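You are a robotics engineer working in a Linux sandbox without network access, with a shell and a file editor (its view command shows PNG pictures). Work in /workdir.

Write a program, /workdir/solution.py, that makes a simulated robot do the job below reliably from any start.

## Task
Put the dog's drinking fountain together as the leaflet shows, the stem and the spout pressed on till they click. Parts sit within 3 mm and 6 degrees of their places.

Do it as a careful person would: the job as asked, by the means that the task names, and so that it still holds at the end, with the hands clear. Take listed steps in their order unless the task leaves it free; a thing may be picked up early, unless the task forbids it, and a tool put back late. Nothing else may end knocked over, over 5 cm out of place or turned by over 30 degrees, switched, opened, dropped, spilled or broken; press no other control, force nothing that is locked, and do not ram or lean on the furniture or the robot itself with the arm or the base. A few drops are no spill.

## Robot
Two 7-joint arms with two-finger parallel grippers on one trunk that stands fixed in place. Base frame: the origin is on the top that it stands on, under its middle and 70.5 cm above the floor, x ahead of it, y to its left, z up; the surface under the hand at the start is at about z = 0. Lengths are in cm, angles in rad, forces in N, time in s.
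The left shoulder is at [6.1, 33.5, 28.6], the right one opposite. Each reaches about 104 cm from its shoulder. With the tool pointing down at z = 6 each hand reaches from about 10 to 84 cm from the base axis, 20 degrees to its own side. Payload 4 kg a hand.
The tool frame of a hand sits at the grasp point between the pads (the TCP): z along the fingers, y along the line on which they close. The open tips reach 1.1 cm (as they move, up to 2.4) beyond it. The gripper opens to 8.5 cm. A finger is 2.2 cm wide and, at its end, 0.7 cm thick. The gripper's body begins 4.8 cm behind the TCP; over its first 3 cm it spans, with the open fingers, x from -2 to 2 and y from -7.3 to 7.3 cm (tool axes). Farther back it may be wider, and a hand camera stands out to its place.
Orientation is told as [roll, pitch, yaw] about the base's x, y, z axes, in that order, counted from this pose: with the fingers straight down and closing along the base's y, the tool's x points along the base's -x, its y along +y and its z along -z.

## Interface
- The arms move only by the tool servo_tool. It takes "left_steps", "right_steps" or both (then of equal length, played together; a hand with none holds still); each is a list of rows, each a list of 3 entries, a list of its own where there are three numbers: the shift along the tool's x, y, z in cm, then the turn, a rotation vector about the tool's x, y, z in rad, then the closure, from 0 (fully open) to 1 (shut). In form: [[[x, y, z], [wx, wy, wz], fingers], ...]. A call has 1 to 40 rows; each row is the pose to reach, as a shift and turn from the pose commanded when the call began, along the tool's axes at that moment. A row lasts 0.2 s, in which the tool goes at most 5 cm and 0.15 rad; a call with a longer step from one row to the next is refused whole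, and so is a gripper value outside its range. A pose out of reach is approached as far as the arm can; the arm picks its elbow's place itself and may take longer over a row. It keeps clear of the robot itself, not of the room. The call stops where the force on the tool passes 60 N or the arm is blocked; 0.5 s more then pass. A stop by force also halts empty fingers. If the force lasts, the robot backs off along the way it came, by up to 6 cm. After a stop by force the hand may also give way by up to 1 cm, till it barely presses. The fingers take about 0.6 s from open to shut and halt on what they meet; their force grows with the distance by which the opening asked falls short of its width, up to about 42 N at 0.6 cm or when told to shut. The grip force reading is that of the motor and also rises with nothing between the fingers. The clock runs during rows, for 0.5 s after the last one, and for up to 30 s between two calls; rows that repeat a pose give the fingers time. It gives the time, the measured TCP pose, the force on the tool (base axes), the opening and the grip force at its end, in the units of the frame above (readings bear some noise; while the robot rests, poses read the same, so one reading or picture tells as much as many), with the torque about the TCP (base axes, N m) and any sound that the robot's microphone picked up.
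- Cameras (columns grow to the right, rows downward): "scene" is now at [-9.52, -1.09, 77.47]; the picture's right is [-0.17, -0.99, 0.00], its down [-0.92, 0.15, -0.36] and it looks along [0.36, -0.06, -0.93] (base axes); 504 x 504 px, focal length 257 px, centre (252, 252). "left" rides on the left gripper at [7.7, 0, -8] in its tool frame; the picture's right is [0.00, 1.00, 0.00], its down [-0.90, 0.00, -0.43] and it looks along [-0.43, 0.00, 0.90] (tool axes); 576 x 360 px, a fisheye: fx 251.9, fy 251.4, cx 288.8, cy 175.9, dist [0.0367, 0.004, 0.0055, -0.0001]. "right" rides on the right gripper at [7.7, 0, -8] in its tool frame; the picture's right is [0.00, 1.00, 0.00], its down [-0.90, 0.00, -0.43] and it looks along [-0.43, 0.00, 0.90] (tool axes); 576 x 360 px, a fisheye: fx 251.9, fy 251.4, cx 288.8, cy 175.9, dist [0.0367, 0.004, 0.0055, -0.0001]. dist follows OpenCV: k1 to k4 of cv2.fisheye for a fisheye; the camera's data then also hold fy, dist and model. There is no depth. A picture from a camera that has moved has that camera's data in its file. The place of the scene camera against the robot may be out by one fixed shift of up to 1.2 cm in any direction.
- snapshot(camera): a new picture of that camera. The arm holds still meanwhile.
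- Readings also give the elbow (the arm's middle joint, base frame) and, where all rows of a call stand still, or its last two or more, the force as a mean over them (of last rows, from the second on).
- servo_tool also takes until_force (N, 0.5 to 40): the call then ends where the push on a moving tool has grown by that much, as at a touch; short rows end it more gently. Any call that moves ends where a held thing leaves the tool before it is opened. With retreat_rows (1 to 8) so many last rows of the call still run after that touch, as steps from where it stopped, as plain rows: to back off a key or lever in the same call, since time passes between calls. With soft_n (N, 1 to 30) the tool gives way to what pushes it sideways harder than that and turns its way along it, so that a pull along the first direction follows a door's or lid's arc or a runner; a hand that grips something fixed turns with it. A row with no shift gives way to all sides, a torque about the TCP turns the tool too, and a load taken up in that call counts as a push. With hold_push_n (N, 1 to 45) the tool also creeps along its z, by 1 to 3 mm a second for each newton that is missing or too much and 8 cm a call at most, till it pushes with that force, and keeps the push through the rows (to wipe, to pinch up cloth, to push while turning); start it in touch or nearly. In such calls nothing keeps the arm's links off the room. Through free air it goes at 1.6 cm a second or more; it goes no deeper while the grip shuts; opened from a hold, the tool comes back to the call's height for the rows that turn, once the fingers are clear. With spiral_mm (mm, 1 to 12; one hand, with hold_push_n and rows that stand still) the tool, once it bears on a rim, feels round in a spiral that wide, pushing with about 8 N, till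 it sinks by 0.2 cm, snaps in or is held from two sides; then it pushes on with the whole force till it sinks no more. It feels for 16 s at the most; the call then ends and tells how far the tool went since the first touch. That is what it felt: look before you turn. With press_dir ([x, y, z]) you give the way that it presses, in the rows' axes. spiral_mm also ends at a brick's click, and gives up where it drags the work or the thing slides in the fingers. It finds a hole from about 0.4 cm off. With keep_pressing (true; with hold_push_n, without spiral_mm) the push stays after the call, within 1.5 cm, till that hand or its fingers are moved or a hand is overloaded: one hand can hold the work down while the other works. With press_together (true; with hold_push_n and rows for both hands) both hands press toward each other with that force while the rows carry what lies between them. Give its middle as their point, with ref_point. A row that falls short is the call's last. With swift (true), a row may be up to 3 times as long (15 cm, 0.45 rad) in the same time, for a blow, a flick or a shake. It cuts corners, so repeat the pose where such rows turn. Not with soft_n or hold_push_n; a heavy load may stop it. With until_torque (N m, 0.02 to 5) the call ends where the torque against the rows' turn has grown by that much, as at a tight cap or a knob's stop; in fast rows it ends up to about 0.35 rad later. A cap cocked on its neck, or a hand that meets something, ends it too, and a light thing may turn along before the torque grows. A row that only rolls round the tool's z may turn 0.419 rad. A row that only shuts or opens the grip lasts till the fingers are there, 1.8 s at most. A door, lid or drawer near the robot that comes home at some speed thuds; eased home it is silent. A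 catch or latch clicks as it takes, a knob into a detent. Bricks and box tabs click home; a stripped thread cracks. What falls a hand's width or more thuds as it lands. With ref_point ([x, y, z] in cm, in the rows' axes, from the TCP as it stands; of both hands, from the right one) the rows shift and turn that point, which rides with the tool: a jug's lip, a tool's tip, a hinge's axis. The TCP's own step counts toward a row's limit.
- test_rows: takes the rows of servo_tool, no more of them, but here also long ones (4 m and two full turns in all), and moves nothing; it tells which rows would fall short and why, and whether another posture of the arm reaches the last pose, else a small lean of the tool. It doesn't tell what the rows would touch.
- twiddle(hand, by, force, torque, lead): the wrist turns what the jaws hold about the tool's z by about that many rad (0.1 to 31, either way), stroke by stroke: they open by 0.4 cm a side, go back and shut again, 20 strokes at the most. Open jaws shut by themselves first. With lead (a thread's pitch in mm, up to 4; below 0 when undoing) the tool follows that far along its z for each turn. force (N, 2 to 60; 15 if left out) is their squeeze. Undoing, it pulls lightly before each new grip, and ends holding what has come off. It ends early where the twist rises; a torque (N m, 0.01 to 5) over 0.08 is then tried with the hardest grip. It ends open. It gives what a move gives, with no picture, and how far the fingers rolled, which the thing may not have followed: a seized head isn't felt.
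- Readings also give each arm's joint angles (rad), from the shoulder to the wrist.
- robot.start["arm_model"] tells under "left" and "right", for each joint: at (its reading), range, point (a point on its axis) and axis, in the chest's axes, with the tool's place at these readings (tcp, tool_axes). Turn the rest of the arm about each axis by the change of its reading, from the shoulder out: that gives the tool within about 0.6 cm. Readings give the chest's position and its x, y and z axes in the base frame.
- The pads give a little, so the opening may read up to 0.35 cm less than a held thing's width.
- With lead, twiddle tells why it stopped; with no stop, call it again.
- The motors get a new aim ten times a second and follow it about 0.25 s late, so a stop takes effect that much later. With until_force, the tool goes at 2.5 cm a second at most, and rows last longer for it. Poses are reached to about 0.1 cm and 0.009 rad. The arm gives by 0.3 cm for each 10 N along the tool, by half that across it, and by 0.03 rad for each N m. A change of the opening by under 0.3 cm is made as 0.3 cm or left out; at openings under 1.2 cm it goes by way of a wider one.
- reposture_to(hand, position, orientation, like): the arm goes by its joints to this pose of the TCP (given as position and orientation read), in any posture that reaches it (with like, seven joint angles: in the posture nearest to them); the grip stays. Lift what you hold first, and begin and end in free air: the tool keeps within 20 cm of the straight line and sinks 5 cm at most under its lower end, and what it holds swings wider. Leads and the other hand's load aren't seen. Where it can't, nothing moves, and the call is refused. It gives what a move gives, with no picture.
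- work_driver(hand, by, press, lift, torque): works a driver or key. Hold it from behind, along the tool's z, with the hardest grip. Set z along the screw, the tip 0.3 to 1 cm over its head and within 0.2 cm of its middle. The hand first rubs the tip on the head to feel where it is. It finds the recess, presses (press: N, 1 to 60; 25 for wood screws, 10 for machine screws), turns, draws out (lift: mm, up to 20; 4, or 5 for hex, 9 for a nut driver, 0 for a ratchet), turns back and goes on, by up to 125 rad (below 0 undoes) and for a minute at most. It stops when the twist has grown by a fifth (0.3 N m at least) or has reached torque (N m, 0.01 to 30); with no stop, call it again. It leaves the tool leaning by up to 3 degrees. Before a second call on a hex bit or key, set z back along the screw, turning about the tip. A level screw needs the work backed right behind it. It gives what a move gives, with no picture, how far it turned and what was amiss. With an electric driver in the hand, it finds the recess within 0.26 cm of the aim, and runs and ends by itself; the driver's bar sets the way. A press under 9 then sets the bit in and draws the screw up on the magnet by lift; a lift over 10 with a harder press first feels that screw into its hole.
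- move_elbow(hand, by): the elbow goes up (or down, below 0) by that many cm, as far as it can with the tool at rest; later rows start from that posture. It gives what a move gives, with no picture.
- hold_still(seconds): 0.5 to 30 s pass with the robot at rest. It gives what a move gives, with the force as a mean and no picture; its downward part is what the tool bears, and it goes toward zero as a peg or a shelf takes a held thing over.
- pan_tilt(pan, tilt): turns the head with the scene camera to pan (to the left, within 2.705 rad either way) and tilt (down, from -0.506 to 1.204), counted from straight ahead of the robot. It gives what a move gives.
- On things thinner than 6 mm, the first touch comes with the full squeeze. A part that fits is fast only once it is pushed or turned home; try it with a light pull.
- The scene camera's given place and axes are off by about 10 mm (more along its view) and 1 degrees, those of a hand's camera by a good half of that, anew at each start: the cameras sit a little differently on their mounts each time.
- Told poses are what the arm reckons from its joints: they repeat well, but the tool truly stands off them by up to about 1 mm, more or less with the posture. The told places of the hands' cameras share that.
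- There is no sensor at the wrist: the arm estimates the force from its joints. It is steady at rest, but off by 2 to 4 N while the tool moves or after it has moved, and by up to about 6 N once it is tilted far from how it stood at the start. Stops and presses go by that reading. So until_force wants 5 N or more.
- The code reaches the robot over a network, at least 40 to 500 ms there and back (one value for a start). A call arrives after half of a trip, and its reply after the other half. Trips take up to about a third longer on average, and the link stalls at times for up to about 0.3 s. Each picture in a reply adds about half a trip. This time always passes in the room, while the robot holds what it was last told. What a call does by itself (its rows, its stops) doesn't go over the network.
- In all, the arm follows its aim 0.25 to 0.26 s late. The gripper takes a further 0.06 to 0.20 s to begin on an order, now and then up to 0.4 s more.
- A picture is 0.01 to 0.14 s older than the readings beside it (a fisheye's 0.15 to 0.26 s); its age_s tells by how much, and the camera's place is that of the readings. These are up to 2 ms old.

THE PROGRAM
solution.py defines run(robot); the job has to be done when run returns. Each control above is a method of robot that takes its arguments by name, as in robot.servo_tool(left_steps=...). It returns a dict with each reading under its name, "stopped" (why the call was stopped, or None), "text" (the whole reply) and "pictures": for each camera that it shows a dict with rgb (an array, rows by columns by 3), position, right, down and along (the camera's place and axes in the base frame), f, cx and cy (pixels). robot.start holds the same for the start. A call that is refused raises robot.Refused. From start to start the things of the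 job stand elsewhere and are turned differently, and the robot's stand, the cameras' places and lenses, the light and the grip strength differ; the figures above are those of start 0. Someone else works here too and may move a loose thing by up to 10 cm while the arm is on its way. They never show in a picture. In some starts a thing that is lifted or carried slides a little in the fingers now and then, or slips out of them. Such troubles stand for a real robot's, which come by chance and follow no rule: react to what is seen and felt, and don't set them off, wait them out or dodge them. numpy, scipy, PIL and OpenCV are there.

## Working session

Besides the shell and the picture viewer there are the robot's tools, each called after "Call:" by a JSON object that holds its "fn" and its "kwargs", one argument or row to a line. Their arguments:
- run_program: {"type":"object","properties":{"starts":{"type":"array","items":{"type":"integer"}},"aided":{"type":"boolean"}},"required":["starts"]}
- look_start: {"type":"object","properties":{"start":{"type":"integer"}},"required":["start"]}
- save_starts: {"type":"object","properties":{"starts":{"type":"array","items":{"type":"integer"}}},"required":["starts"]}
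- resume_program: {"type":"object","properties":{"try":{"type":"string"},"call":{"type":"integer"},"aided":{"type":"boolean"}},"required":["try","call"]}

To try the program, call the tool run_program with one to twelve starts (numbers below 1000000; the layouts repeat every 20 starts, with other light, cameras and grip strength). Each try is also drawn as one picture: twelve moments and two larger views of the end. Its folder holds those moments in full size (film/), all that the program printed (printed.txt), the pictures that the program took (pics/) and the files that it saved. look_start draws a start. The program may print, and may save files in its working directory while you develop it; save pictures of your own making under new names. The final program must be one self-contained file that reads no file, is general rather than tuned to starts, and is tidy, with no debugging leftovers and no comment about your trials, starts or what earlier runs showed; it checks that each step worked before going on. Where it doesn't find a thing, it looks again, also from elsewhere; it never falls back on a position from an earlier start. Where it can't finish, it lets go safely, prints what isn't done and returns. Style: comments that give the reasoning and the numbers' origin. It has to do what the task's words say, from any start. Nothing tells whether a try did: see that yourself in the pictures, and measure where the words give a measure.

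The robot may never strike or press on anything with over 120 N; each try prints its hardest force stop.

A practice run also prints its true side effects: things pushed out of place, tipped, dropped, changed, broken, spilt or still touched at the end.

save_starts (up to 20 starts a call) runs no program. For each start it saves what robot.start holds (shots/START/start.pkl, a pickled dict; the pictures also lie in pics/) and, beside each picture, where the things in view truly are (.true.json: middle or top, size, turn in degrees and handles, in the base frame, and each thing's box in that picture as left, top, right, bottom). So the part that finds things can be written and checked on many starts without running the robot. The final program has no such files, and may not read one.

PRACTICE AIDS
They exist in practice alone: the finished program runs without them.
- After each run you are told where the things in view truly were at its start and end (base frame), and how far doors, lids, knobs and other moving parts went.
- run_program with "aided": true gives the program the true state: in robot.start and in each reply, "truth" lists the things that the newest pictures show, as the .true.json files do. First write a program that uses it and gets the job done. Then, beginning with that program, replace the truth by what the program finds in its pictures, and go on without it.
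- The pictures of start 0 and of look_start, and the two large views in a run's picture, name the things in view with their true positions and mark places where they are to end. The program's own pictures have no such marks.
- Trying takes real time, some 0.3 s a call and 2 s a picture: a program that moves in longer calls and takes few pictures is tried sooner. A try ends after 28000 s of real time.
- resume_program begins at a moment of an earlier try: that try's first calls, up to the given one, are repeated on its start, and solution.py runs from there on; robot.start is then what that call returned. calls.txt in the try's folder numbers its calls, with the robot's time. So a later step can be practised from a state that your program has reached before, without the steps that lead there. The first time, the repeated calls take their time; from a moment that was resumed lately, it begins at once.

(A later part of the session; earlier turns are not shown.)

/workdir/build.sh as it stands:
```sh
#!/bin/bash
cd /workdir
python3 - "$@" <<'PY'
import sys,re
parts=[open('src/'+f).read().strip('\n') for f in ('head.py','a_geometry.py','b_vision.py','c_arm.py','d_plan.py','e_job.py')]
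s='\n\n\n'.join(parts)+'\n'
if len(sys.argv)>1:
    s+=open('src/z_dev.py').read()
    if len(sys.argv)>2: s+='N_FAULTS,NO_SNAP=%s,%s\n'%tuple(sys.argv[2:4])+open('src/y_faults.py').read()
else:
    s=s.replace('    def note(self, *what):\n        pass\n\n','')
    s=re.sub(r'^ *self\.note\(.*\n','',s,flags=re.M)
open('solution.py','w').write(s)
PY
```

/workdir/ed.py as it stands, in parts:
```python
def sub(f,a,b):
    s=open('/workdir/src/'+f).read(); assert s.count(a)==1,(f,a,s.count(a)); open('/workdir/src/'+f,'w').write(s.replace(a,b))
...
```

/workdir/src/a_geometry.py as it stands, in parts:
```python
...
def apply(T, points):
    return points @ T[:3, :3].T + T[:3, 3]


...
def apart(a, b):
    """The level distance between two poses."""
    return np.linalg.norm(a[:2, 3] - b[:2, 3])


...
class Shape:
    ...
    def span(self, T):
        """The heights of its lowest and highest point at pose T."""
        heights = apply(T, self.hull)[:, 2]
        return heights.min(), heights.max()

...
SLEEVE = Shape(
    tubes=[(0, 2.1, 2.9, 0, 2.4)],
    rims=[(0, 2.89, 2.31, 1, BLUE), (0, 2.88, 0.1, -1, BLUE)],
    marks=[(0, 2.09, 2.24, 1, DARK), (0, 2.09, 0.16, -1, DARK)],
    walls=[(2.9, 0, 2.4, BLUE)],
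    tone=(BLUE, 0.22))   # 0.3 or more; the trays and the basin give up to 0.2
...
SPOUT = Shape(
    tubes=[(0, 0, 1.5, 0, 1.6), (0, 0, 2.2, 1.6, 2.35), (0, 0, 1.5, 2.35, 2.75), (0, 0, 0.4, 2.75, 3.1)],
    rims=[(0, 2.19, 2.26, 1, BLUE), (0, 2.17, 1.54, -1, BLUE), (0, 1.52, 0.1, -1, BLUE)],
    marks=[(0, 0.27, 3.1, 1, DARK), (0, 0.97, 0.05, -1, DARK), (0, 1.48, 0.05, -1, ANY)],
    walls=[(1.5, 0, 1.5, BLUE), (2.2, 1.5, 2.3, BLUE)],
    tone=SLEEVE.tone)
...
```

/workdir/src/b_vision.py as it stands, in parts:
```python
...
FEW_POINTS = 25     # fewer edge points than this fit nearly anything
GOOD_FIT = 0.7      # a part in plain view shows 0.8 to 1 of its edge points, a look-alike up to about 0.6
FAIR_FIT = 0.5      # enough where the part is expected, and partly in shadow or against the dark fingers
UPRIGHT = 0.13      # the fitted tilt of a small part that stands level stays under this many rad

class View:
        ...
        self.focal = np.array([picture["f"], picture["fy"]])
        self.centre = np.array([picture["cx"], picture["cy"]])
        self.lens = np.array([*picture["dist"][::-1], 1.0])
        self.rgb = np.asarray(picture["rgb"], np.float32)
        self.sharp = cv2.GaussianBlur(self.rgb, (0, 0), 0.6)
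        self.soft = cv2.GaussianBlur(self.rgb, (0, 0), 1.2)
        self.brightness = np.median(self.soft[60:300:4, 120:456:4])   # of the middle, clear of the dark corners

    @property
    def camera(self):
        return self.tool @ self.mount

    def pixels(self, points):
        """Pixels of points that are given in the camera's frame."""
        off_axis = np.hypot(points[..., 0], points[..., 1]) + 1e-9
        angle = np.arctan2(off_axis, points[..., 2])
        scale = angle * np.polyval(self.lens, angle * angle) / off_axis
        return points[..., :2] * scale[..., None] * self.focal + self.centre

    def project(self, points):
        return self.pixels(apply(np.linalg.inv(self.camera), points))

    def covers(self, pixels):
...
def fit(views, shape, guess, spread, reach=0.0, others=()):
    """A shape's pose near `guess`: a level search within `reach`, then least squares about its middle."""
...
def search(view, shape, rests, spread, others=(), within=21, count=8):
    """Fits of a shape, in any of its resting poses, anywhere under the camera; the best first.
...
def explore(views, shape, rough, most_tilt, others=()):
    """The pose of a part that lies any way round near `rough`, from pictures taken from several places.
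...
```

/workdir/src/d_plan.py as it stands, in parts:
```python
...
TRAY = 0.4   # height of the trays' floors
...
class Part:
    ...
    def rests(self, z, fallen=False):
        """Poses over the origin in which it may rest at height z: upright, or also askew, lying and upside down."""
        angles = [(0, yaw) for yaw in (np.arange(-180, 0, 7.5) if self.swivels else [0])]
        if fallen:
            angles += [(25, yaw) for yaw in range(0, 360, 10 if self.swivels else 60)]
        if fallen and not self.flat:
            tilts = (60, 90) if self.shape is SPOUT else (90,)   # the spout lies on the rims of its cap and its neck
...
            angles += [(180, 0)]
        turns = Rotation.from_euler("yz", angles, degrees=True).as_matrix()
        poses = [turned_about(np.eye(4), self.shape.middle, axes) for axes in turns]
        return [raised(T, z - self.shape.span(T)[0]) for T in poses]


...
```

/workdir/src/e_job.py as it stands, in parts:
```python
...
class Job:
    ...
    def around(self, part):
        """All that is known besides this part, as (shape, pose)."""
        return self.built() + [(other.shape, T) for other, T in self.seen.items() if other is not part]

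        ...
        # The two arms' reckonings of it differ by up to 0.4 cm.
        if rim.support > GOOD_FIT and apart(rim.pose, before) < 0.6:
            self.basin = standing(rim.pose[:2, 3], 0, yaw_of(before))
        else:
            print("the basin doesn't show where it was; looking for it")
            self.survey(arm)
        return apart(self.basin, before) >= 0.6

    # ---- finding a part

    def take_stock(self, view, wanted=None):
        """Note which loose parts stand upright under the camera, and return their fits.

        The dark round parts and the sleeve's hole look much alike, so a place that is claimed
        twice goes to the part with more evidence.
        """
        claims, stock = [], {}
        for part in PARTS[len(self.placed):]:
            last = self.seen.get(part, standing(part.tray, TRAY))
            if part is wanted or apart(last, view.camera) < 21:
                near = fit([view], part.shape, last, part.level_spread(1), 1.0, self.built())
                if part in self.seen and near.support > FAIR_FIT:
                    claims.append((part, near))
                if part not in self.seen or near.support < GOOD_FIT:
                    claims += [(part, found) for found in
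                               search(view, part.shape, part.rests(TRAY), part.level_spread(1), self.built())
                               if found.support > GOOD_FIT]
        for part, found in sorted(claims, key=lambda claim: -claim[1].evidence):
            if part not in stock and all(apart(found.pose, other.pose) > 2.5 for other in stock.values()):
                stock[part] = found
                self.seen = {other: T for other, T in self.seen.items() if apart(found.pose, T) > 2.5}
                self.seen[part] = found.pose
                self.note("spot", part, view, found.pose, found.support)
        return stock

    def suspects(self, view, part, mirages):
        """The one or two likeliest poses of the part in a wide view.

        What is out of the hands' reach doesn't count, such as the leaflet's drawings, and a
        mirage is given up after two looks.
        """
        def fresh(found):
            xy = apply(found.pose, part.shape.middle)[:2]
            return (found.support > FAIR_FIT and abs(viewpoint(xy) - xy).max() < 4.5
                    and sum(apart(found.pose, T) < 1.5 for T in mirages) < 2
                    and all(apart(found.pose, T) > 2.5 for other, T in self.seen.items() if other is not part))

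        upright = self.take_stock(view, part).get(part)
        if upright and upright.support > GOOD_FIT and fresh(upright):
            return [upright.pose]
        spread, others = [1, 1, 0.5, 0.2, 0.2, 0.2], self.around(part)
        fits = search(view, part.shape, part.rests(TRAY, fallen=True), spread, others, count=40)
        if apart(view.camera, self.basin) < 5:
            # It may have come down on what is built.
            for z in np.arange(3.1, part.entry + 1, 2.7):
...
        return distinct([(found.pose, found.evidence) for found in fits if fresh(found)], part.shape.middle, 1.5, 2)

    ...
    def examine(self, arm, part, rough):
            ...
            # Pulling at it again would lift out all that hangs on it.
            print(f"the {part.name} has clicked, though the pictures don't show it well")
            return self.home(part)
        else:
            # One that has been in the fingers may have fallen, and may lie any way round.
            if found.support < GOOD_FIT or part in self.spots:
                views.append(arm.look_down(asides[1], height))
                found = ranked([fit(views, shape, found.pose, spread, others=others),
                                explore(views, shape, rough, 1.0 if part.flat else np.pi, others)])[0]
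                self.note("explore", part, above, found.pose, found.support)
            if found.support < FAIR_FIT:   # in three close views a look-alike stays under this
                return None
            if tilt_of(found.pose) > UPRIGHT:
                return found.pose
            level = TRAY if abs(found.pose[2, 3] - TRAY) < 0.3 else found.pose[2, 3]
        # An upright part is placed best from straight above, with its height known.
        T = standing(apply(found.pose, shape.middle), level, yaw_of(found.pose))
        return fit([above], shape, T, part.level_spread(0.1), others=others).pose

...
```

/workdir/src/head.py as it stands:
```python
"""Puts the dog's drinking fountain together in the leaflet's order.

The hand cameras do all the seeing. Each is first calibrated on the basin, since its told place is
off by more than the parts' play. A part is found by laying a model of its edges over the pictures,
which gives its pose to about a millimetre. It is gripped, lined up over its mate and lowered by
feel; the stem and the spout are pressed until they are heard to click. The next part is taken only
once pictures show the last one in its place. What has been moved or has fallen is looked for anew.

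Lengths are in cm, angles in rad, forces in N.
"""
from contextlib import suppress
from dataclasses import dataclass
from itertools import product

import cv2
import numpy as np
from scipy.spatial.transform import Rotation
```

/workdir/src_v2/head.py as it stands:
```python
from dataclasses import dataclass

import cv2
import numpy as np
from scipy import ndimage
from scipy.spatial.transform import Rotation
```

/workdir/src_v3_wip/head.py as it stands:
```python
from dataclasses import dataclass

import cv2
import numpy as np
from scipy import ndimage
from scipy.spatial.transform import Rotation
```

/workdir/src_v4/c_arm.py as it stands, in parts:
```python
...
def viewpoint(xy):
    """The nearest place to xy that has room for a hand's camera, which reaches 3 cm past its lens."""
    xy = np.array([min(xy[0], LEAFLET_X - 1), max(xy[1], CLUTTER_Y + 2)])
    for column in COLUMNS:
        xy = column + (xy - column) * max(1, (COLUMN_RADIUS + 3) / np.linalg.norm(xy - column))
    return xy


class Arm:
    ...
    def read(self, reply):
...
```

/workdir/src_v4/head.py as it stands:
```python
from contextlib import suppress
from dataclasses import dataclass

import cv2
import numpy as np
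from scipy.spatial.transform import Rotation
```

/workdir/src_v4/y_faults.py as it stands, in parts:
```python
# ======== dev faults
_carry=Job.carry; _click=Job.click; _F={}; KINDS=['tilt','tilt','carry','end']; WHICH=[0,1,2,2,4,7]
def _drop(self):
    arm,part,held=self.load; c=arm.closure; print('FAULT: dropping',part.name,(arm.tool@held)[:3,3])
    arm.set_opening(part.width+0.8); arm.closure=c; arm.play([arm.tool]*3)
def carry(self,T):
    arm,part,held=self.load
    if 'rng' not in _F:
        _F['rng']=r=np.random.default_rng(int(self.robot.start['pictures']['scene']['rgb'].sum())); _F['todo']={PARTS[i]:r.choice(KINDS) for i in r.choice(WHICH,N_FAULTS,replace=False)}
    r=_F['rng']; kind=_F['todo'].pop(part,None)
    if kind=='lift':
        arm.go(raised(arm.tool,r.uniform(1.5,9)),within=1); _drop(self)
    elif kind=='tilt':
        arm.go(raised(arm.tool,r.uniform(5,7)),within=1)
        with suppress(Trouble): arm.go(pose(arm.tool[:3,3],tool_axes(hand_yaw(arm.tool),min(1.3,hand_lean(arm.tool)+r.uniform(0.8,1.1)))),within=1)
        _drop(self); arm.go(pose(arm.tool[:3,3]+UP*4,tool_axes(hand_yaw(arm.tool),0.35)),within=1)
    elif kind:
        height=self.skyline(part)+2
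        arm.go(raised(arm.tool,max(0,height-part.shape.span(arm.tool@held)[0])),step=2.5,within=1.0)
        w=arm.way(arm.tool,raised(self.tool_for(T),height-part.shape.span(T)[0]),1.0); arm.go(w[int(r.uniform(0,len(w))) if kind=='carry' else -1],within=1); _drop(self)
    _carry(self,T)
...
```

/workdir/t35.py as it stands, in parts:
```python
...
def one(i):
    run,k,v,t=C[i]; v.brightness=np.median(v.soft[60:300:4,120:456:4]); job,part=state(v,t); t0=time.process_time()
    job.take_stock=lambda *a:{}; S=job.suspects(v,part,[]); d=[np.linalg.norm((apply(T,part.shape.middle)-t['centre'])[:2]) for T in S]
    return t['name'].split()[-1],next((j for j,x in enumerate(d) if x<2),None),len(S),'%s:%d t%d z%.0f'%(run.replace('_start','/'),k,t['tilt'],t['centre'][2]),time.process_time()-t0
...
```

```bash
cd /workdir && python3 - <<'EOF'
from ed import *
sub(v,"""GOOD_FIT = 0.7      # a part in plain view shows 0.8 to 1 of its edge points, a look-alike up to about 0.6
""","""GOOD_FIT = 0.7      # a part in plain view shows 0.8 to 1 of its edge points, a look-alike up to about 0.6
SURE_FIT = 0.6      # in three close views a dark part on a dark tray still shows 0.65, a look-alike about 0.5
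""")
sub(j,'''    # ---- finding a part

''','''    # ---- finding a part

    @staticmethod
    def in_reach(part, T):
        """Whether the fingers can get there. That rules out most of the leaflet, whose drawings look like parts."""
        xy = apply(T, part.shape.middle)[:2]
        return abs(viewpoint(xy) - xy).max() < 4.5

    def is_taken(self, part, T):
        """Whether another loose part is there; a filter, a cup or the sleeve's hole can pass for the pump."""
        middles = [apply(there, other.shape.middle + x * X)
                   for other, there in self.seen.items() if other is not part for x, *_ in other.shape.tubes]
        return any(np.linalg.norm(middle - apply(T, part.shape.middle)) < 2.5 for middle in middles)

    def is_borne(self, part, T):
        """Whether the table, a tray or a known thing could bear it. A tilted part's lowest point is good to 0.6 cm."""
        others = np.vstack([apply(there, shape.hull) for shape, there in self.around(part)])
        lowest = part.shape.span(T)[0]
        return -0.6 < lowest and (lowest < TRAY + 0.6 or cdist(apply(T, part.shape.hull), others).min() < 2)

''')
sub(j,"""                               if found.support > GOOD_FIT]""","""                               if found.support > GOOD_FIT and self.in_reach(part, found.pose)]""")
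sub(j,'''        """The one or two likeliest poses of the part in a wide view.

        What is out of the hands' reach doesn't count, such as the leaflet's drawings, and a
        mirage is given up after two looks.
        """
        def fresh(found):
            xy = apply(found.pose, part.shape.middle)[:2]
            return (found.support > FAIR_FIT and abs(viewpoint(xy) - xy).max() < 4.5
                    and sum(apart(found.pose, T) < 1.5 for T in mirages) < 2
                    and all(apart(found.pose, T) > 2.5 for other, T in self.seen.items() if other is not part))
''','''        """The one or two likeliest poses of the part in a wide view. A mirage is given up after two looks."""
        def fresh(found):
            return (found.support > FAIR_FIT and self.in_reach(part, found.pose) and not self.is_taken(part, found.pose)
                    and sum(apart(found.pose, T) < 1.5 for T in mirages) < 2)
''')
sub(j,'''        fits = search(view, part.shape, part.rests(TRAY, fallen=True), spread, others, count=40)
''','''        # On its side a dark part has weaker edges than much else in view, so many places get a fit.
        fits = search(view, part.shape, part.rests(TRAY, fallen=True), spread, others, count=40)
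''')
sub(j,'''                                explore(views, shape, rough, 1.0 if part.flat else np.pi, others)])[0]''',
'''                                explore(views, shape, rough, part.most_tilt, others)])[0]''')
sub(j,'''            if found.support < FAIR_FIT:   # in three close views a look-alike stays under this
                return None
''','''            if found.support < SURE_FIT or self.is_taken(part, found.pose) or not self.is_borne(part, found.pose):
                return None
''')
sub(p,'''    @property
    def drop(self):''','''    @property
    def most_tilt(self):
        """How far it may be tilted after a fall; the sleeve is the same either way up."""
        return 1.0 if self.flat else np.pi / 2 if self.shape is SLEEVE else np.pi

    @property
    def drop(self):''')
sub(p,'''        if fallen:
            angles += [(25, yaw) for yaw in range(0, 360, 10 if self.swivels else 60)]
        if fallen and not self.flat:
            tilts = (60, 90) if self.shape is SPOUT else (90,)   # the spout lies on the rims of its cap and its neck
            angles += [(tilt, yaw) for tilt in tilts for yaw in range(0, 360, 15)]
            angles += [(180, 0)]
''','''        if fallen:
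            tilts = (60, 90) if self.shape is SPOUT else (90,)   # the spout lies on the rims of its cap and its neck
            angles += [(25, yaw) for yaw in range(0, 360, 10 if self.swivels else 60)]
            angles += [(tilt, yaw) for tilt in tilts for yaw in range(0, 360, 15)] + [(180, 0)]
            angles = [(tilt, yaw) for tilt, yaw in angles if np.radians(tilt) <= self.most_tilt]
''')
sub('head.py',"from scipy.spatial.transform","from scipy.spatial.distance import cdist\nfrom scipy.spatial.transform")
s=open('src/y_faults.py').read().replace("KINDS=['tilt','tilt','carry','end']; WHICH=[0,1,2,2,4,7]","KINDS=['lift']; WHICH=[0,1,2,2,3,4,5,7,7]").replace("r.uniform(1.5,9)),within=1); _drop(self)","r.uniform(5,11)),within=1); _drop(self)"); open('src/y_faults.py','w').write(s)
EOF
./build.sh dev; awk 'length>120' src/[a-e]_*.py; sed -i 's/    job.take_stock=lambda \*a:{}; S=job.suspects/    S=job.suspects/; s/d=\[np.linalg.norm((apply(T,part.shape.middle)-t\[.centre.\])\[:2\]) for T in S\]/d=[min(np.linalg.norm((apply(T,part.shape.middle)-u["centre"])[:2]) for u in v.truth if u["name"]==t["name"]) for T in S]/' t35.py; time python3 t35.py
```

```text
sleeve 5 first 5 later 0 cpu 11 missed []
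stem 6 first 5 later 1 cpu 17 missed []
filter 16 first 13 later 0 cpu 16 missed ['020/18:123 t12 z2', '020/41:141 t12 z2', '028/2037:148 t90 z2']
spout 8 first 6 later 0 cpu 45 missed ['024/26:282 t75 z20', '024/26:294 t75 z20']
pump 6 first 6 later 0 cpu 12 missed []
holder 1 first 1 later 0 cpu 32 missed []
real	4m0.786s
user	7m44.456s
sys	0m4.539s
```

```bash
cd /workdir; ls; ls runs | tail -5; cat build.sh; cat sm.sh; wc -l src/*.py; cat src/y_faults.py
```

```text
build.sh
camstat.py
corr_left.npy
corr_right.npy
dev.py
ds.py
ed.py
explore.pkl
fallen.pkl
geo1.py
geo2.py
geo3.py
geo4.py
geo5.py
geo6.py
geo7.py
held.py
lib0.py
lib1.py
mk35.py
mk37.py
mont.py
pic.py
pics
rp.py
runs
shots
sm.sh
solution.py
src
src_v1
src_v2
src_v3_wip
src_v4
start0
sw.py
t1.py
t10.py
t11.py
t12.py
t13.py
t14.py
t15.py
t16.py
t17.py
t18.py
t19.py
t2.py
t20.py
t21.py
t22.py
t23.py
t24.py
t25.py
t26.py
t27.py
t28.py
t29.py
t3.py
t30.py
t31.py
t32.py
t33.py
t34.py
t35.py
t36.py
t37.pkl
t37.py
t4.py
t5.py
t6.py
t7.py
t8.py
t9.py
v
ver.py
vis0.py
028_start2037
028_start2158
028_start2279
028_start2400
028_start827
#!/bin/bash
cd /workdir
python3 - "$@" <<'PY'
import sys,re
parts=[open('src/'+f).read().strip('\n') for f in ('head.py','a_geometry.py','b_vision.py','c_arm.py','d_plan.py','e_job.py')]
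s='\n\n\n'.join(parts)+'\n'
if len(sys.argv)>1:
    s+=open('src/z_dev.py').read()
    if len(sys.argv)>2: s+='N_FAULTS,NO_SNAP=%s,%s\n'%tuple(sys.argv[2:4])+open('src/y_faults.py').read()
else:
    s=s.replace('    def note(self, *what):\n        pass\n\n','')
    s=re.sub(r'^ *self\.note\(.*\n','',s,flags=re.M)
open('solution.py','w').write(s)
PY
#!/bin/bash
# short summary of runs
for d in $(ls -d runs/$1*); do echo "== $d"; grep -v "^  \.[0-9]* \|repost\|pressed\|heard: snap" $d/dev.txt | cut -c1-190 | head -${2:-14}; done
  282 src/a_geometry.py
  259 src/b_vision.py
  225 src/c_arm.py
  123 src/d_plan.py
  588 src/e_job.py
   18 src/head.py
   26 src/y_faults.py
   57 src/z_dev.py
 1578 total

# ======== dev faults
_carry=Job.carry; _click=Job.click; _F={}; KINDS=['lift']; WHICH=[0,1,2,2,3,4,5,7,7]
def _drop(self):
    arm,part,held=self.load; c=arm.closure; print('FAULT: dropping',part.name,(arm.tool@held)[:3,3])
    arm.set_opening(part.width+0.8); arm.closure=c; arm.play([arm.tool]*3)
def carry(self,T):
    arm,part,held=self.load
    if 'rng' not in _F:
        _F['rng']=r=np.random.default_rng(int(self.robot.start['pictures']['scene']['rgb'].sum())); _F['todo']={PARTS[i]:r.choice(KINDS) for i in r.choice(WHICH,N_FAULTS,replace=False)}
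    r=_F['rng']; kind=_F['todo'].pop(part,None)
    if kind=='lift':
        arm.go(raised(arm.tool,r.uniform(5,11)),within=1); _drop(self)
    elif kind=='tilt':
        arm.go(raised(arm.tool,r.uniform(5,7)),within=1)
        with suppress(Trouble): arm.go(pose(arm.tool[:3,3],tool_axes(hand_yaw(arm.tool),min(1.3,hand_lean(arm.tool)+r.uniform(0.8,1.1)))),within=1)
        _drop(self); arm.go(pose(arm.tool[:3,3]+UP*4,tool_axes(hand_yaw(arm.tool),0.35)),within=1)
    elif kind:
        height=self.skyline(part)+2
        arm.go(raised(arm.tool,max(0,height-part.shape.span(arm.tool@held)[0])),step=2.5,within=1.0)
        w=arm.way(arm.tool,raised(self.tool_for(T),height-part.shape.span(T)[0]),1.0); arm.go(w[int(r.uniform(0,len(w))) if kind=='carry' else -1],within=1); _drop(self)
    _carry(self,T)
def click(self,arm,part):
    if NO_SNAP and part not in _F: _F[part]=1; print('FAULT: no press'); return
    _click(self,arm,part)
Job.carry=carry; Job.click=click
```

```bash
cd /workdir; cat src/head.py src/e_job.py
```

```text
"""Puts the dog's drinking fountain together in the leaflet's order.

The hand cameras do all the seeing. Each is first calibrated on the basin, since its told place is
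off by more than the parts' play. A part is found by laying a model of its edges over the pictures,
which gives its pose to about a millimetre. It is gripped, lined up over its mate and lowered by
feel; the stem and the spout are pressed until they are heard to click. The next part is taken only
once pictures show the last one in its place. What has been moved or has fallen is looked for anew.

Lengths are in cm, angles in rad, forces in N.
"""
from contextlib import suppress
from dataclasses import dataclass
from itertools import product

import cv2
import numpy as np
from scipy.spatial.distance import cdist
from scipy.spatial.transform import Rotation
# ---------------------------------------------------------------- the job

class Failure(Exception):
    """The job can't go on."""


def rough_mount(view):
    """The camera's place on the hand from the pads' strips alone. It is told to within about 1.5 cm."""
    right, down, along = view.camera[:3, :3].T
    tool, _ = max((best_of([view], view.strips, grid(shifted(view.tool, depth * along), (right, down), 1.8, 0.09))
                   for depth in np.arange(-1.8, 1.9, 0.3)), key=second)
    first = np.linalg.inv(tool) @ view.camera

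    def sightings(x):
        view.mount = first @ pose(x[:3], turn(x[3:6]))
        return [(view, view.strips, view.tool, ())]

    sightings(adjust(sightings, [0.5] * 3 + [0.007] * 3))
    return view.mount


def calibrate(views, basin):
    """Find how the camera sits on the hand, from the pads' strips and several views of the basin.

    The strips tie the camera to the fingers; the basin, seen from places far apart, settles
    its aim and the table's height. Each view may be off by the arm's own millimetre.
    Returns the basin's pose as this arm sees it, or None if the views don't agree.
    """
    first = views[0].mount

    def sightings(x):
        found = []
        for view, own in zip(views, x[9:].reshape(-1, 3)):
            view.mount = first @ pose(x[:3], turn(x[3:6]))
            T = shifted(basin, x[6:9] + own)
            found += [(view, view.strips, view.tool, ()), (view, BASIN, T, ()), (view, SEAT, T, [(BASIN, T)])]
        return found

    x = adjust(sightings, [0.5] * 3 + [0.01] * 3 + [1, 1, 0.1] + [0.06] * 3 * len(views), (10, 8, 6, 4, 3, 2, 1.5))
    agree = all(view.matches(shape, T).mean() > GOOD_FIT for view, shape, T, _ in sightings(x) if shape is not SEAT)
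    return shifted(basin, x[6:9]) if agree else None


class Job:
    def __init__(self, robot):
        self.robot = robot
        self.arms = [Arm(robot, "right"), Arm(robot, "left")]
        self.sighted = []      # the arms whose cameras are calibrated
        self.basin = None      # its pose, with x along the ledges
        self.seen = {}         # loose part -> where it was last seen
        self.spots = {}        # part -> where it stood before it was first gripped
        self.placed = {}       # part -> its pose in the basin's frame
        self.clicked = set()
        self.load = None       # (arm, part, its pose in the tool frame) while one is held

    def note(self, *what):
        pass

    def use(self, arm):
        """Get this arm ready; the other one makes room."""
        for other in self.arms:
            if other is not arm:
                other.park()
        if arm.wound():
            arm.unwind()
        return arm

    def arm_for(self, y):
        """The arm on that side of the basin, unless its camera is of no use."""
        return self.use(max(self.sighted, key=lambda arm: arm.out * (y - self.basin[1, 3])))

    def built(self):
        """The basin and what is in it, as (shape, pose)."""
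        return ([(shape, self.basin) for shape in (BASIN, SEAT, LEDGE_BLOCKS)]
                + [(part.shape, self.basin @ T) for part, T in self.placed.items()])

    def around(self, part):
        """All that is known besides this part, as (shape, pose)."""
        return self.built() + [(other.shape, T) for other, T in self.seen.items() if other is not part]

    def skyline(self, part):
        """The height to be cleared with this part; at least that of the stem on its peg."""
        return max(8.9, *(shape.span(T)[1] for shape, T in self.around(part)))

    def home(self, part):
        """The part's place, by what is in the basin already."""
        poses = dict(self.built())
        if part.shape is FILTER:
            end = -1 if FILTER in poses else 1
            return standing(apply(poses[HOLDER], end * CUP_X * X), part.seat, yaw_of(self.basin))
        return standing(poses.get(STEM, poses.get(PUMP, self.basin))[:2, 3], part.seat, yaw_of(self.basin))

    def is_home(self, part, T):
        """Once a part is down in its seat, the fit holds it closer than the 3 mm and 6 degrees allowed.

        So it is mainly the height that tells; pictures give it to 0.2 cm.
        """
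        home = self.home(part)
        return (apart(T, home) < 0.45 and -0.5 < T[2, 3] - part.seat < 0.3 and tilt_of(T) < UPRIGHT
                and abs(wrap(yaw_of(T) - yaw_of(home), np.pi)) * part.swivels < 0.09)

    # ---- the basin

    def prepare(self, arm):
        """Find the basin with this arm's camera and calibrate the camera on it. Tells whether that worked."""
        self.use(arm)
        for x, y in ((27, 2), (27, 2), (33, 16), (27, -12)):
            with suppress(Trouble):
                arm.set_opening(OPEN, now=False)
                views = [arm.look_down((x, arm.out * y), 26)]
                arm.mount = rough_mount(views[0])
                rough = search(views[0], BASIN, [np.eye(4)], [1, 1, 0.3, 0, 0, 0])[0]
                if rough.support < GOOD_FIT:
                    continue
                for height, yaw, opening in ((24, 1.4 * arm.out, 2.5), (14, 0, OPEN)):
                    arm.set_opening(opening, now=False)
                    views.append(arm.look_down(rough.pose[:2, 3], height, [yaw]))
                basin = calibrate(views, standing(rough.pose[:2, 3], 0))
                self.note("calib", None, arm, views, basin)
                if basin is not None:
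                    arm.mount = views[0].mount
                    arm.height_shift -= basin[2, 3]
                    self.basin = standing(basin[:2, 3], 0, -np.pi / 2)
                    self.survey(arm)
                    return True
        return False

    def survey(self, arm):
        """Find the basin and its turn afresh, once two looks agree that it stands still."""
        for shift in (0, 0, 0, 8, -8, 0):
            view = arm.look_down(self.basin[:2, 3] + [0, shift], 22)
            others = [(self.load[1].shape, view.tool @ self.load[2])] if self.load else []
            rim = search(view, BASIN, [np.eye(4)], [1, 1, 0.05, 0, 0, 0], others, within=14)[0]
            still = apart(rim.pose, self.basin) < 0.3
            if rim.support > FAIR_FIT:
                self.basin = standing(rim.pose[:2, 3], 0, yaw_of(self.basin))
                if still:
                    # The ledges show the turn until the holder lies in them; under the dish it matters no more.
                    shape, z = next(((HOLDER, part.seat) for part in self.placed if part.swivels), (LEDGES, 0))
                    others.append((BASIN, self.basin))
                    turns = [standing(rim.pose[:2, 3], z, yaw_of(self.basin) + yaw)
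                             for yaw in np.radians(np.arange(-90, 90, 1.5))]
                    T, _ = max((best_of([view], shape, T[None], others) for T in turns), key=second)
                    found = fit([view], shape, T, [0, 0, 0, 0, 0, 0.05], others=others)
                    self.note("basin", None, view, raised(found.pose, -z), found.support)
                    if found.support > FAIR_FIT:
                        self.basin = raised(found.pose, -z)
                    if found.support > FAIR_FIT or z:
                        return
            arm.wait(1.5)
        raise Trouble("the basin isn't found")

    def follow_basin(self, arm, view, other):
        """Update the basin's place from its rim. Tells whether someone has moved it."""
        before = self.basin
        rim = fit([view], BASIN, before, [0.3, 0.3, 0.1, 0, 0, 0], 0.8, [other, *self.built()[1:]])
        self.note("basin", None, view, rim.pose, rim.support)
        # The two arms' reckonings of it differ by up to 0.4 cm.
        if rim.support > GOOD_FIT and apart(rim.pose, before) < 0.6:
            self.basin = standing(rim.pose[:2, 3], 0, yaw_of(before))
        else:
            print("the basin doesn't show where it was; looking for it")
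            self.survey(arm)
        return apart(self.basin, before) >= 0.6

    # ---- finding a part

    @staticmethod
    def in_reach(part, T):
        """Whether the fingers can get there. That rules out most of the leaflet, whose drawings look like parts."""
        xy = apply(T, part.shape.middle)[:2]
        return abs(viewpoint(xy) - xy).max() < 4.5

    def is_taken(self, part, T):
        """Whether another loose part is there; a filter, a cup or the sleeve's hole can pass for the pump."""
        middles = [apply(there, other.shape.middle + x * X)
                   for other, there in self.seen.items() if other is not part for x, *_ in other.shape.tubes]
        return any(np.linalg.norm(middle - apply(T, part.shape.middle)) < 2.5 for middle in middles)

    def is_borne(self, part, T):
        """Whether the table, a tray or a known thing could bear it. A tilted part's lowest point is good to 0.6 cm."""
        others = np.vstack([apply(there, shape.hull) for shape, there in self.around(part)])
        lowest = part.shape.span(T)[0]
        return -0.6 < lowest and (lowest < TRAY + 0.6 or cdist(apply(T, part.shape.hull), others).min() < 2)

    def take_stock(self, view, wanted=None):
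        """Note which loose parts stand upright under the camera, and return their fits.

        The dark round parts and the sleeve's hole look much alike, so a place that is claimed
        twice goes to the part with more evidence.
        """
        claims, stock = [], {}
        for part in PARTS[len(self.placed):]:
            last = self.seen.get(part, standing(part.tray, TRAY))
            if part is wanted or apart(last, view.camera) < 21:
                near = fit([view], part.shape, last, part.level_spread(1), 1.0, self.built())
                if part in self.seen and near.support > FAIR_FIT:
                    claims.append((part, near))
                if part not in self.seen or near.support < GOOD_FIT:
                    claims += [(part, found) for found in
                               search(view, part.shape, part.rests(TRAY), part.level_spread(1), self.built())
                               if found.support > GOOD_FIT and self.in_reach(part, found.pose)]
        for part, found in sorted(claims, key=lambda claim: -claim[1].evidence):
            if part not in stock and all(apart(found.pose, other.pose) > 2.5 for other in stock.values()):
                stock[part] = found
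                self.seen = {other: T for other, T in self.seen.items() if apart(found.pose, T) > 2.5}
                self.seen[part] = found.pose
                self.note("spot", part, view, found.pose, found.support)
        return stock

    def suspects(self, view, part, mirages):
        """The one or two likeliest poses of the part in a wide view. A mirage is given up after two looks."""
        def fresh(found):
            return (found.support > FAIR_FIT and self.in_reach(part, found.pose) and not self.is_taken(part, found.pose)
                    and sum(apart(found.pose, T) < 1.5 for T in mirages) < 2)

        upright = self.take_stock(view, part).get(part)
        if upright and upright.support > GOOD_FIT and fresh(upright):
            return [upright.pose]
        spread, others = [1, 1, 0.5, 0.2, 0.2, 0.2], self.around(part)
        # On its side a dark part has weaker edges than much else in view, so many places get a fit.
        fits = search(view, part.shape, part.rests(TRAY, fallen=True), spread, others, count=40)
        if apart(view.camera, self.basin) < 5:
            # It may have come down on what is built.
            for z in np.arange(3.1, part.entry + 1, 2.7):
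                fits += search(view, part.shape, part.rests(z, fallen=True), spread, others, within=9, count=12)
        return distinct([(found.pose, found.evidence) for found in fits if fresh(found)], part.shape.middle, 1.5, 2)

    def find(self, part):
        """Look for the part over its tray, in the basin, over the other tray and then all round.

        Returns the arm that found it and its pose.
        """
        places = [part.tray, part.tray, self.basin[:2, 3], LEFT_TRAY if part.tray is RIGHT_TRAY else RIGHT_TRAY]
        places += [(x, y) for y in sorted((-45, -22, 0, 22, 45), key=lambda y: abs(y - part.tray[1])) for x in (19, 33)]
        mirages = []
        for place in places:
            with suppress(Trouble):
                arm = self.arm_for(place[1])
                arm.set_opening(OPEN, now=False)
                for rough in self.suspects(arm.look_down(place, 24), part, mirages):
                    mirages.append(rough)
                    if (T := self.examine(arm, part, rough)) is not None:
                        return arm, T
        raise Failure(f"the {part.name} isn't found")

    def examine(self, arm, part, rough):
        """The part's pose from close views round `rough`, or None if they don't show it."""
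        shape, middle = part.shape, apply(rough, part.shape.middle)[:2]
        height = max(14, max(self.skyline(part), shape.span(rough)[1]) + 3.2)
        arm.set_opening(OPEN, now=False)
        # About 7 cm aside: toward the robot, if there is room.
        asides = sorted(middle + [[-6, 3], [-3, -7], [2, 7], [6, -3]], key=lambda xy: abs(viewpoint(xy) - xy).max() > 1)
        slanting, above = (arm.look_down(xy, height) for xy in (asides[0], middle))
        in_basin = np.linalg.inv(self.basin) @ rough
        if apart(rough, self.basin) < 7 and self.follow_basin(arm, above, (shape, rough)):
            return self.examine(arm, part, self.basin @ in_basin)
        views, others, spread = [above, slanting], self.around(part), [0.4] * 3 + [0.08] * 3
        found = fit(views, shape, rough, spread, 1.0, others)
        self.note("close", part, above, found.pose, found.support)
        if found.support > FAIR_FIT and self.is_home(part, found.pose):
            level = part.seat
        elif part in self.clicked:
            # Pulling at it again would lift out all that hangs on it.
            print(f"the {part.name} has clicked, though the pictures don't show it well")
            return self.home(part)
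        else:
            # One that has been in the fingers may have fallen, and may lie any way round.
            if found.support < GOOD_FIT or part in self.spots:
< truncated lines 288-308 >
...which to let the held part go on a vacant spot of the trays, and its cost.

        A squat part rocks upright from 0.4 rad, the stem only from next to none. Where the hand
        can't turn that far, the part is laid on its side, so that the next grip can stand it up.
        """
        tilts = [0] if part.flat or part.shape is STEM else [0, 0.2, -0.2, 0.4, -0.4]
        tilts += [] if part.flat else [np.pi / 2, -np.pi / 2]
        points, options = outsides(self.around(part)), []
        for owner, spot in self.spots.items():
            # The stem's own spot has the peg on it.
            vacant = all(apart(spot, T) > 5 for other, T in self.seen.items() if other is not part)
            if vacant and owner.shape is not STEM and (owner is part or not part.flat):
                options += [(T, cost + 2 * abs(tilt) + (self.righting(part, T, points) if abs(tilt) > 1 else 0))
                            for tilt in tilts for T, cost in deliveries(arm, part, held, spot, points, tilt)]
        return cheapest(options)

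    def righting(self, part, T, points):
        """The cost of the grip that can stand a lying part up: leaning toward its top, on the camera's side."""
        axes = tool_axes(np.arctan2(-T[1, 2], -T[0, 2]), -0.4)
        tool = pose(apply(T, UP * part.grip) - 1.6 * axes[:, 2], axes)
        return min(5, min(arm.effort(tool) for arm in self.sighted) + crowding(tool, part.width + ROOM, points))

    def plan_grip(self, finder, part, T, tried):
        """The arm and the tool's pose for a grip that is clear of other things and lets the part be put in.

        A fallen part is to be set down instead, as is one that no grip suits. Grips like those
        that have just failed are shunned.
        """
        points, onward, options = outsides(self.around(part) + [(part.shape, T)]), {}, []
        for tool, cost in grips(part, T):
            cost += sum((tool[:3, 1] @ bad[:3, 1]) ** 4 + 0.5 * (tool[:3, 2] @ bad[:3, 2]) ** 20 for bad in tried)
            options += [(cost + arm.effort(tool) + (arm is not finder), arm, tool) for arm in self.sighted]
        best = None, np.inf
        for cost, arm, tool in sorted(options, key=lambda option: option[0]):
            if cost < best[1] and (cost := cost + crowding(tool, part.width + ROOM, points)) < best[1]:
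                held = np.linalg.inv(tool) @ T
                kind = arm, *np.round(held[:3, 2], 2)
                if kind not in onward:
                    onward[kind] = self.seating(arm, part, held)[1] if tilt_of(T) < UPRIGHT else np.inf
                    if onward[kind] == np.inf and cost + 3 < best[1]:
                        onward[kind] = 3 + self.setting_down(arm, part, held)[1]
                best = min(best, ((arm, tool), cost + onward[kind]), key=second)
        if best[0] is None:
            raise Trouble(f"the fingers can't get at the {part.name}")
        self.note("plan", part, *best)
        return best[0]

    def confirm(self, arm, part, T, within):
        """The part's pose in a new picture; someone may have moved it meanwhile. A fallen one is known less well."""
        view = arm.look()
        found = fit([view], part.shape, T, part.level_spread(0.5), 0.8, self.around(part))
        self.note("confirm", part, view, found.pose, found.support)
        if found.support < FAIR_FIT or apart(found.pose, T) > within + 0.6 * (tilt_of(T) > UPRIGHT):
            raise Trouble(f"the {part.name} isn't where it was seen")
        return found.pose

    def take(self, finder, part, T, tried):
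        """Grip the part, which then is the load."""
        self.seen[part] = T
        arm, tool = self.plan_grip(finder, part, T, tried)
        tried.append(tool)
        self.use(arm).set_opening(part.width + ROOM, now=False)
        arm.travel(raised(tool, max(4.5, part.shape.span(T)[1] + 3.5 - tool[2, 3])), arm.tool[2, 3], within=0.15)
        now = self.confirm(arm, part, T, 0.6)
        if apart(now, T) > 0.25:   # it may just have begun to move
            now = self.confirm(arm, part, now, 0.1)
        # From here a slanting view confuses height with distance, but it is exact along the jaws' line.
        tool = shifted(tool, tool[:3, 1] * (tool[:3, 1] @ (now - T)[:3, 3]))
        if arm.feel_to(tool, 8):
            # A tray's rim or floor may stop the tips just short of a fallen part; the pads still reach it.
            if arm.tool[2, 3] > tool[2, 3] + 0.7:
                raise Trouble(f"something is in the way of the fingers at the {part.name}")
            arm.rise(0.2)
        now = self.confirm(arm, part, now, 0.4)
        # The foam is held by a squeeze of 0.35 cm; all else by the full grip.
        arm.set_opening(part.width - 0.35 if part.soft else 0)
        if abs(arm.opening - part.width) > 0.45:
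            arm.set_opening(part.width + ROOM)
            raise Trouble(f"the fingers aren't round the {part.name}")
        held = np.linalg.inv(arm.tool) @ now
        held[1, 3] = 0   # the jaws centre what they hold
        self.spots.setdefault(part, standing(apply(self.seen.pop(part), part.shape.middle), TRAY, yaw_of(T)))
        self.load = arm, part, held
        tried.clear()

    def check_grip(self, view):
        """Update the load's pose in the tool frame from a picture: it may have slid down, twisted or gone."""
        arm, part, held = self.load
        flattened = np.diag([1, arm.opening / part.width if part.soft else 1, 1, 1])
        squeeze = view.tool @ flattened @ np.linalg.inv(view.tool)

        def support(T):
            return view.matches(part.shape, squeeze @ T).mean()

        # The flat pads let a round part go down and spin about its axis. A long slide is rare,
        # so it needs a clearly better fit; after 1.6 cm most parts would be off the pads.
        slides = product(np.arange(-1.6, 0.7, 0.1), np.arange(-0.3, 0.31, 0.025) if part.swivels else [0])
        poses = [(nudged(view.tool @ held, [0, 0, rise, 0, 0, spin]), 0.15 * abs(rise)) for rise, spin in slides]
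        start, _ = cheapest((T, cost - support(T)) for T, cost in poses)

        def at(x):
            return nudged(shifted(start, view.tool[:3, :3] @ x[:3]), [0, 0, x[3], 0, 0, x[4]])

        def sightings(x):
            return [(view, part.shape, squeeze @ at(x), ()),
                    (view, view.strips, shifted(view.tool, view.tool[:3, 1] * x[1]), ())]

        x = adjust(sightings, [0.02, 0.1, 0.02, 0.05, 0.02 * part.swivels])
        shows = support(at(x)) > FAIR_FIT
        self.note("grip", part, view, at(x), support(at(x)))
        # The jaws close up when a hard part goes; with the foam they stay as they are.
        if arm.opening < 0.5 or part.soft and not shows:
            self.load = None
            raise Trouble(f"the {part.name} has left the fingers")
        if arm.opening < part.width - 0.6:
            raise Trouble(f"the {part.name} has slid off the pads")
        if shows:
            self.load = arm, part, np.linalg.inv(view.tool) @ at(x)

    # ---- putting a part in

    def tool_for(self, T):
        """The tool's pose that has the load at T."""
        return T @ np.linalg.inv(self.load[2])

    def carry(self, T):
        """Lift the load over everything and bring it across, to above T."""
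        arm, part, held = self.load
        height = self.skyline(part) + 2
        arm.go(raised(arm.tool, max(0, height - part.shape.span(arm.tool @ held)[0])), step=2.5, within=1.0)
        arm.go(raised(self.tool_for(T), height - part.shape.span(T)[0]))

    def let_go(self):
        """Open and rise. Returns where the part was left."""
        (arm, part, held), self.load = self.load, None
        T = arm.tool @ held
        arm.set_opening(part.width + ROOM)
        arm.rise(3)
        return T

    def set_down(self):
        """Set the load down on a vacant spot, or failing that where it is. Returns where it was left."""
        arm, part, held = self.load
        T, _ = self.setting_down(arm, part, held)
        self.note("setdown", part, arm, T, held)
        if T is not None:
            with suppress(Trouble):
                self.carry(T)
                arm.go(raised(self.tool_for(T), 3))
        arm.feel_to(raised(arm.tool, TRAY - 0.1 - part.shape.span(arm.tool @ held)[0]), 6)
        return self.let_go()

    def measure_mates(self, view, in_hand):
        """Refine the places of what the next part goes onto, from a picture that has them in plain view."""
        for mate, T in self.placed.items():
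            if mate.shape in (STEM, HOLDER):
                others = [in_hand] + [thing for thing in self.built() if thing[0] is not mate.shape]
                found = fit([view], mate.shape, self.basin @ T, mate.level_spread(0.15), others=others)
                self.note("mate", mate, view, found.pose, found.support)
                if found.support > FAIR_FIT:
                    self.placed[mate] = np.linalg.inv(self.basin) @ found.pose

    def line_up(self, T):
        """Bring the load to just over its mate, turned as in T. Returns the pose to lower it to, or None."""
        arm, part, _ = self.load
        axes = self.tool_for(T)[:3, :3]
        # From a little ahead the camera looks straight down on the mate, past the part in the hand.
        # The wide dish has to be farther ahead for that, and the holder aside as well.
        ahead, aside = -axes[:, 0] * [1, 1, 0], axes[:, 1]
        self.carry(shifted(T, ahead * (9.5 if part.shape is DISH else 5) + aside * 5 * part.swivels))
        view = arm.look()
        self.check_grip(view)
        in_hand = part.shape, view.tool @ self.load[2]
        if self.follow_basin(arm, view, in_hand):
            return None
        self.measure_mates(view, in_hand)
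        T = pose(self.home(part)[:3, 3] + UP * part.drop, T[:3, :3])
        arm.travel(self.tool_for(raised(T, part.entry + 0.8 - T[2, 3])), arm.tool[2, 3], within=0.15)
        self.check_grip(arm.look())
        arm.go(self.tool_for(raised(T, part.entry + 0.5 - T[2, 3])), within=0.08)
        return T

    def put(self):
        """Lower the load into its place by feel. Returns where it was left."""
        arm, part, _ = self.load

        def short():
            return (arm.tool @ self.load[2])[2, 3] - goal[2, 3]

        for _ in range(3):
            goal, _ = self.seating(*self.load)
            if goal is None:
                return self.set_down()
            if (goal := self.line_up(goal)) is None:
                continue
            arm.snapped = False
            arm.feel_to(raised(arm.tool, -short() - 0.6 * (not part.soft)), 6)
            self.note("down", part, arm, self.load[2], short())
            if abs(short()) > 0.3 or arm.opening < part.width - 0.6:
                self.check_grip(arm.look())
            if short() > 0.35 and not part.soft:
                arm.press(10, spiral_mm=4)
                self.note("down", part, arm, self.load[2], short())
            if abs(short()) < 0.35:
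                if part.clicks:
                    self.click(arm, part)
                return self.let_go()
            print(f"the {part.name} stops {short():.1f} cm above its place; lining it up again")
        raise Trouble(f"the {part.name} doesn't go in")

    def click(self, arm, part):
        """Press harder and harder, up to the 45 N that a push fit may need, until the snap is heard."""
        for force in (15, 25, 35, 45):
            if not arm.snapped:
                arm.press(force)
                self.note("pressed", part, arm, force)
        arm.press(3, seconds=1.0)
        if arm.snapped:
            self.clicked.add(part)

    def press_on(self, arm, part, T):
        """Press a part that sits on its mate, but hasn't clicked, with the shut fingertips on its top."""
        print(f"the {part.name} hasn't clicked; pressing on its top")
        tool = pose(apply(T, 2 * part.shape.middle) + UP * tip_reach(0), FINGERS_DOWN)
        arm.set_opening(0, now=False)
        arm.travel(raised(tool, 1), CRUISE + 1, within=0.1)
        arm.snapped = False
        if arm.feel_to(raised(tool, -1), 6):
            self.click(arm, part)
        arm.rise(3)

    # ---- the whole

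    def recover(self):
        """Set down what is held, and get the hands up and away from the parts."""
        if self.load:
            self.set_down()
        for arm in self.arms:
            if arm.tool[2, 3] < 14:
                arm.rise(14 - arm.tool[2, 3])

    def install(self, part):
        """Move the part, and look at what came of it, until it is seen to sit in its place."""
        arm, left_at, tried = None, None, []
        for _ in range(12):
            try:
                T = None if left_at is None else self.examine(arm, part, left_at)
                left_at = None
                if T is None:
                    arm, T = self.find(part)
                if part not in self.clicked and not self.is_home(part, T):
                    self.take(arm, part, T, tried)
                    arm = self.load[0]
                    # The tilt of a fallen part is known to 12 degrees only; once stood up, it is gripped anew.
                    left_at = self.put() if tilt_of(T) < UPRIGHT else self.set_down()
                    if apart(left_at, self.home(part)) < 1:
                        left_at = self.home(part)
                elif part.clicks and part not in self.clicked:
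                    self.press_on(arm, part, T)
                    left_at = T
                else:
                    self.seen.pop(part, None)
                    self.placed[part] = np.linalg.inv(self.basin) @ T
                    return
            except (Trouble, self.robot.Refused) as trouble:
                print(trouble)
                left_at = None
                self.recover()
        raise Failure(f"the {part.name} isn't in its place")

    def assemble(self):
        for arm in self.arms:
            arm.unwind()
        for arm in self.arms:
            if self.prepare(arm):
                self.sighted.append(arm)
                if arm.side == "right":
                    # Known from the start, the filters can't be mistaken for a pump that gets lost.
                    self.take_stock(arm.look_down(RIGHT_TRAY, 24))
        if not self.sighted:
            raise Failure("the basin isn't found")
        for part in PARTS:
            if part.swivels:
                # The tabs miss the ledges from 5 degrees on, and the pressing may have turned the basin.
                with suppress(Trouble):
                    self.survey(self.arm_for(part.tray[1]))
            self.install(part)


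def run(robot):
    job = Job(robot)
    try:
        job.assemble()
    except Exception as failure:   # whatever it is, the hands still have to let go and get clear
        print(f"{failure}; not done: {', '.join(part.name for part in PARTS if part not in job.placed)}")
    with suppress(robot.Refused):
        job.recover()
        for arm in job.arms:
            arm.park()
```

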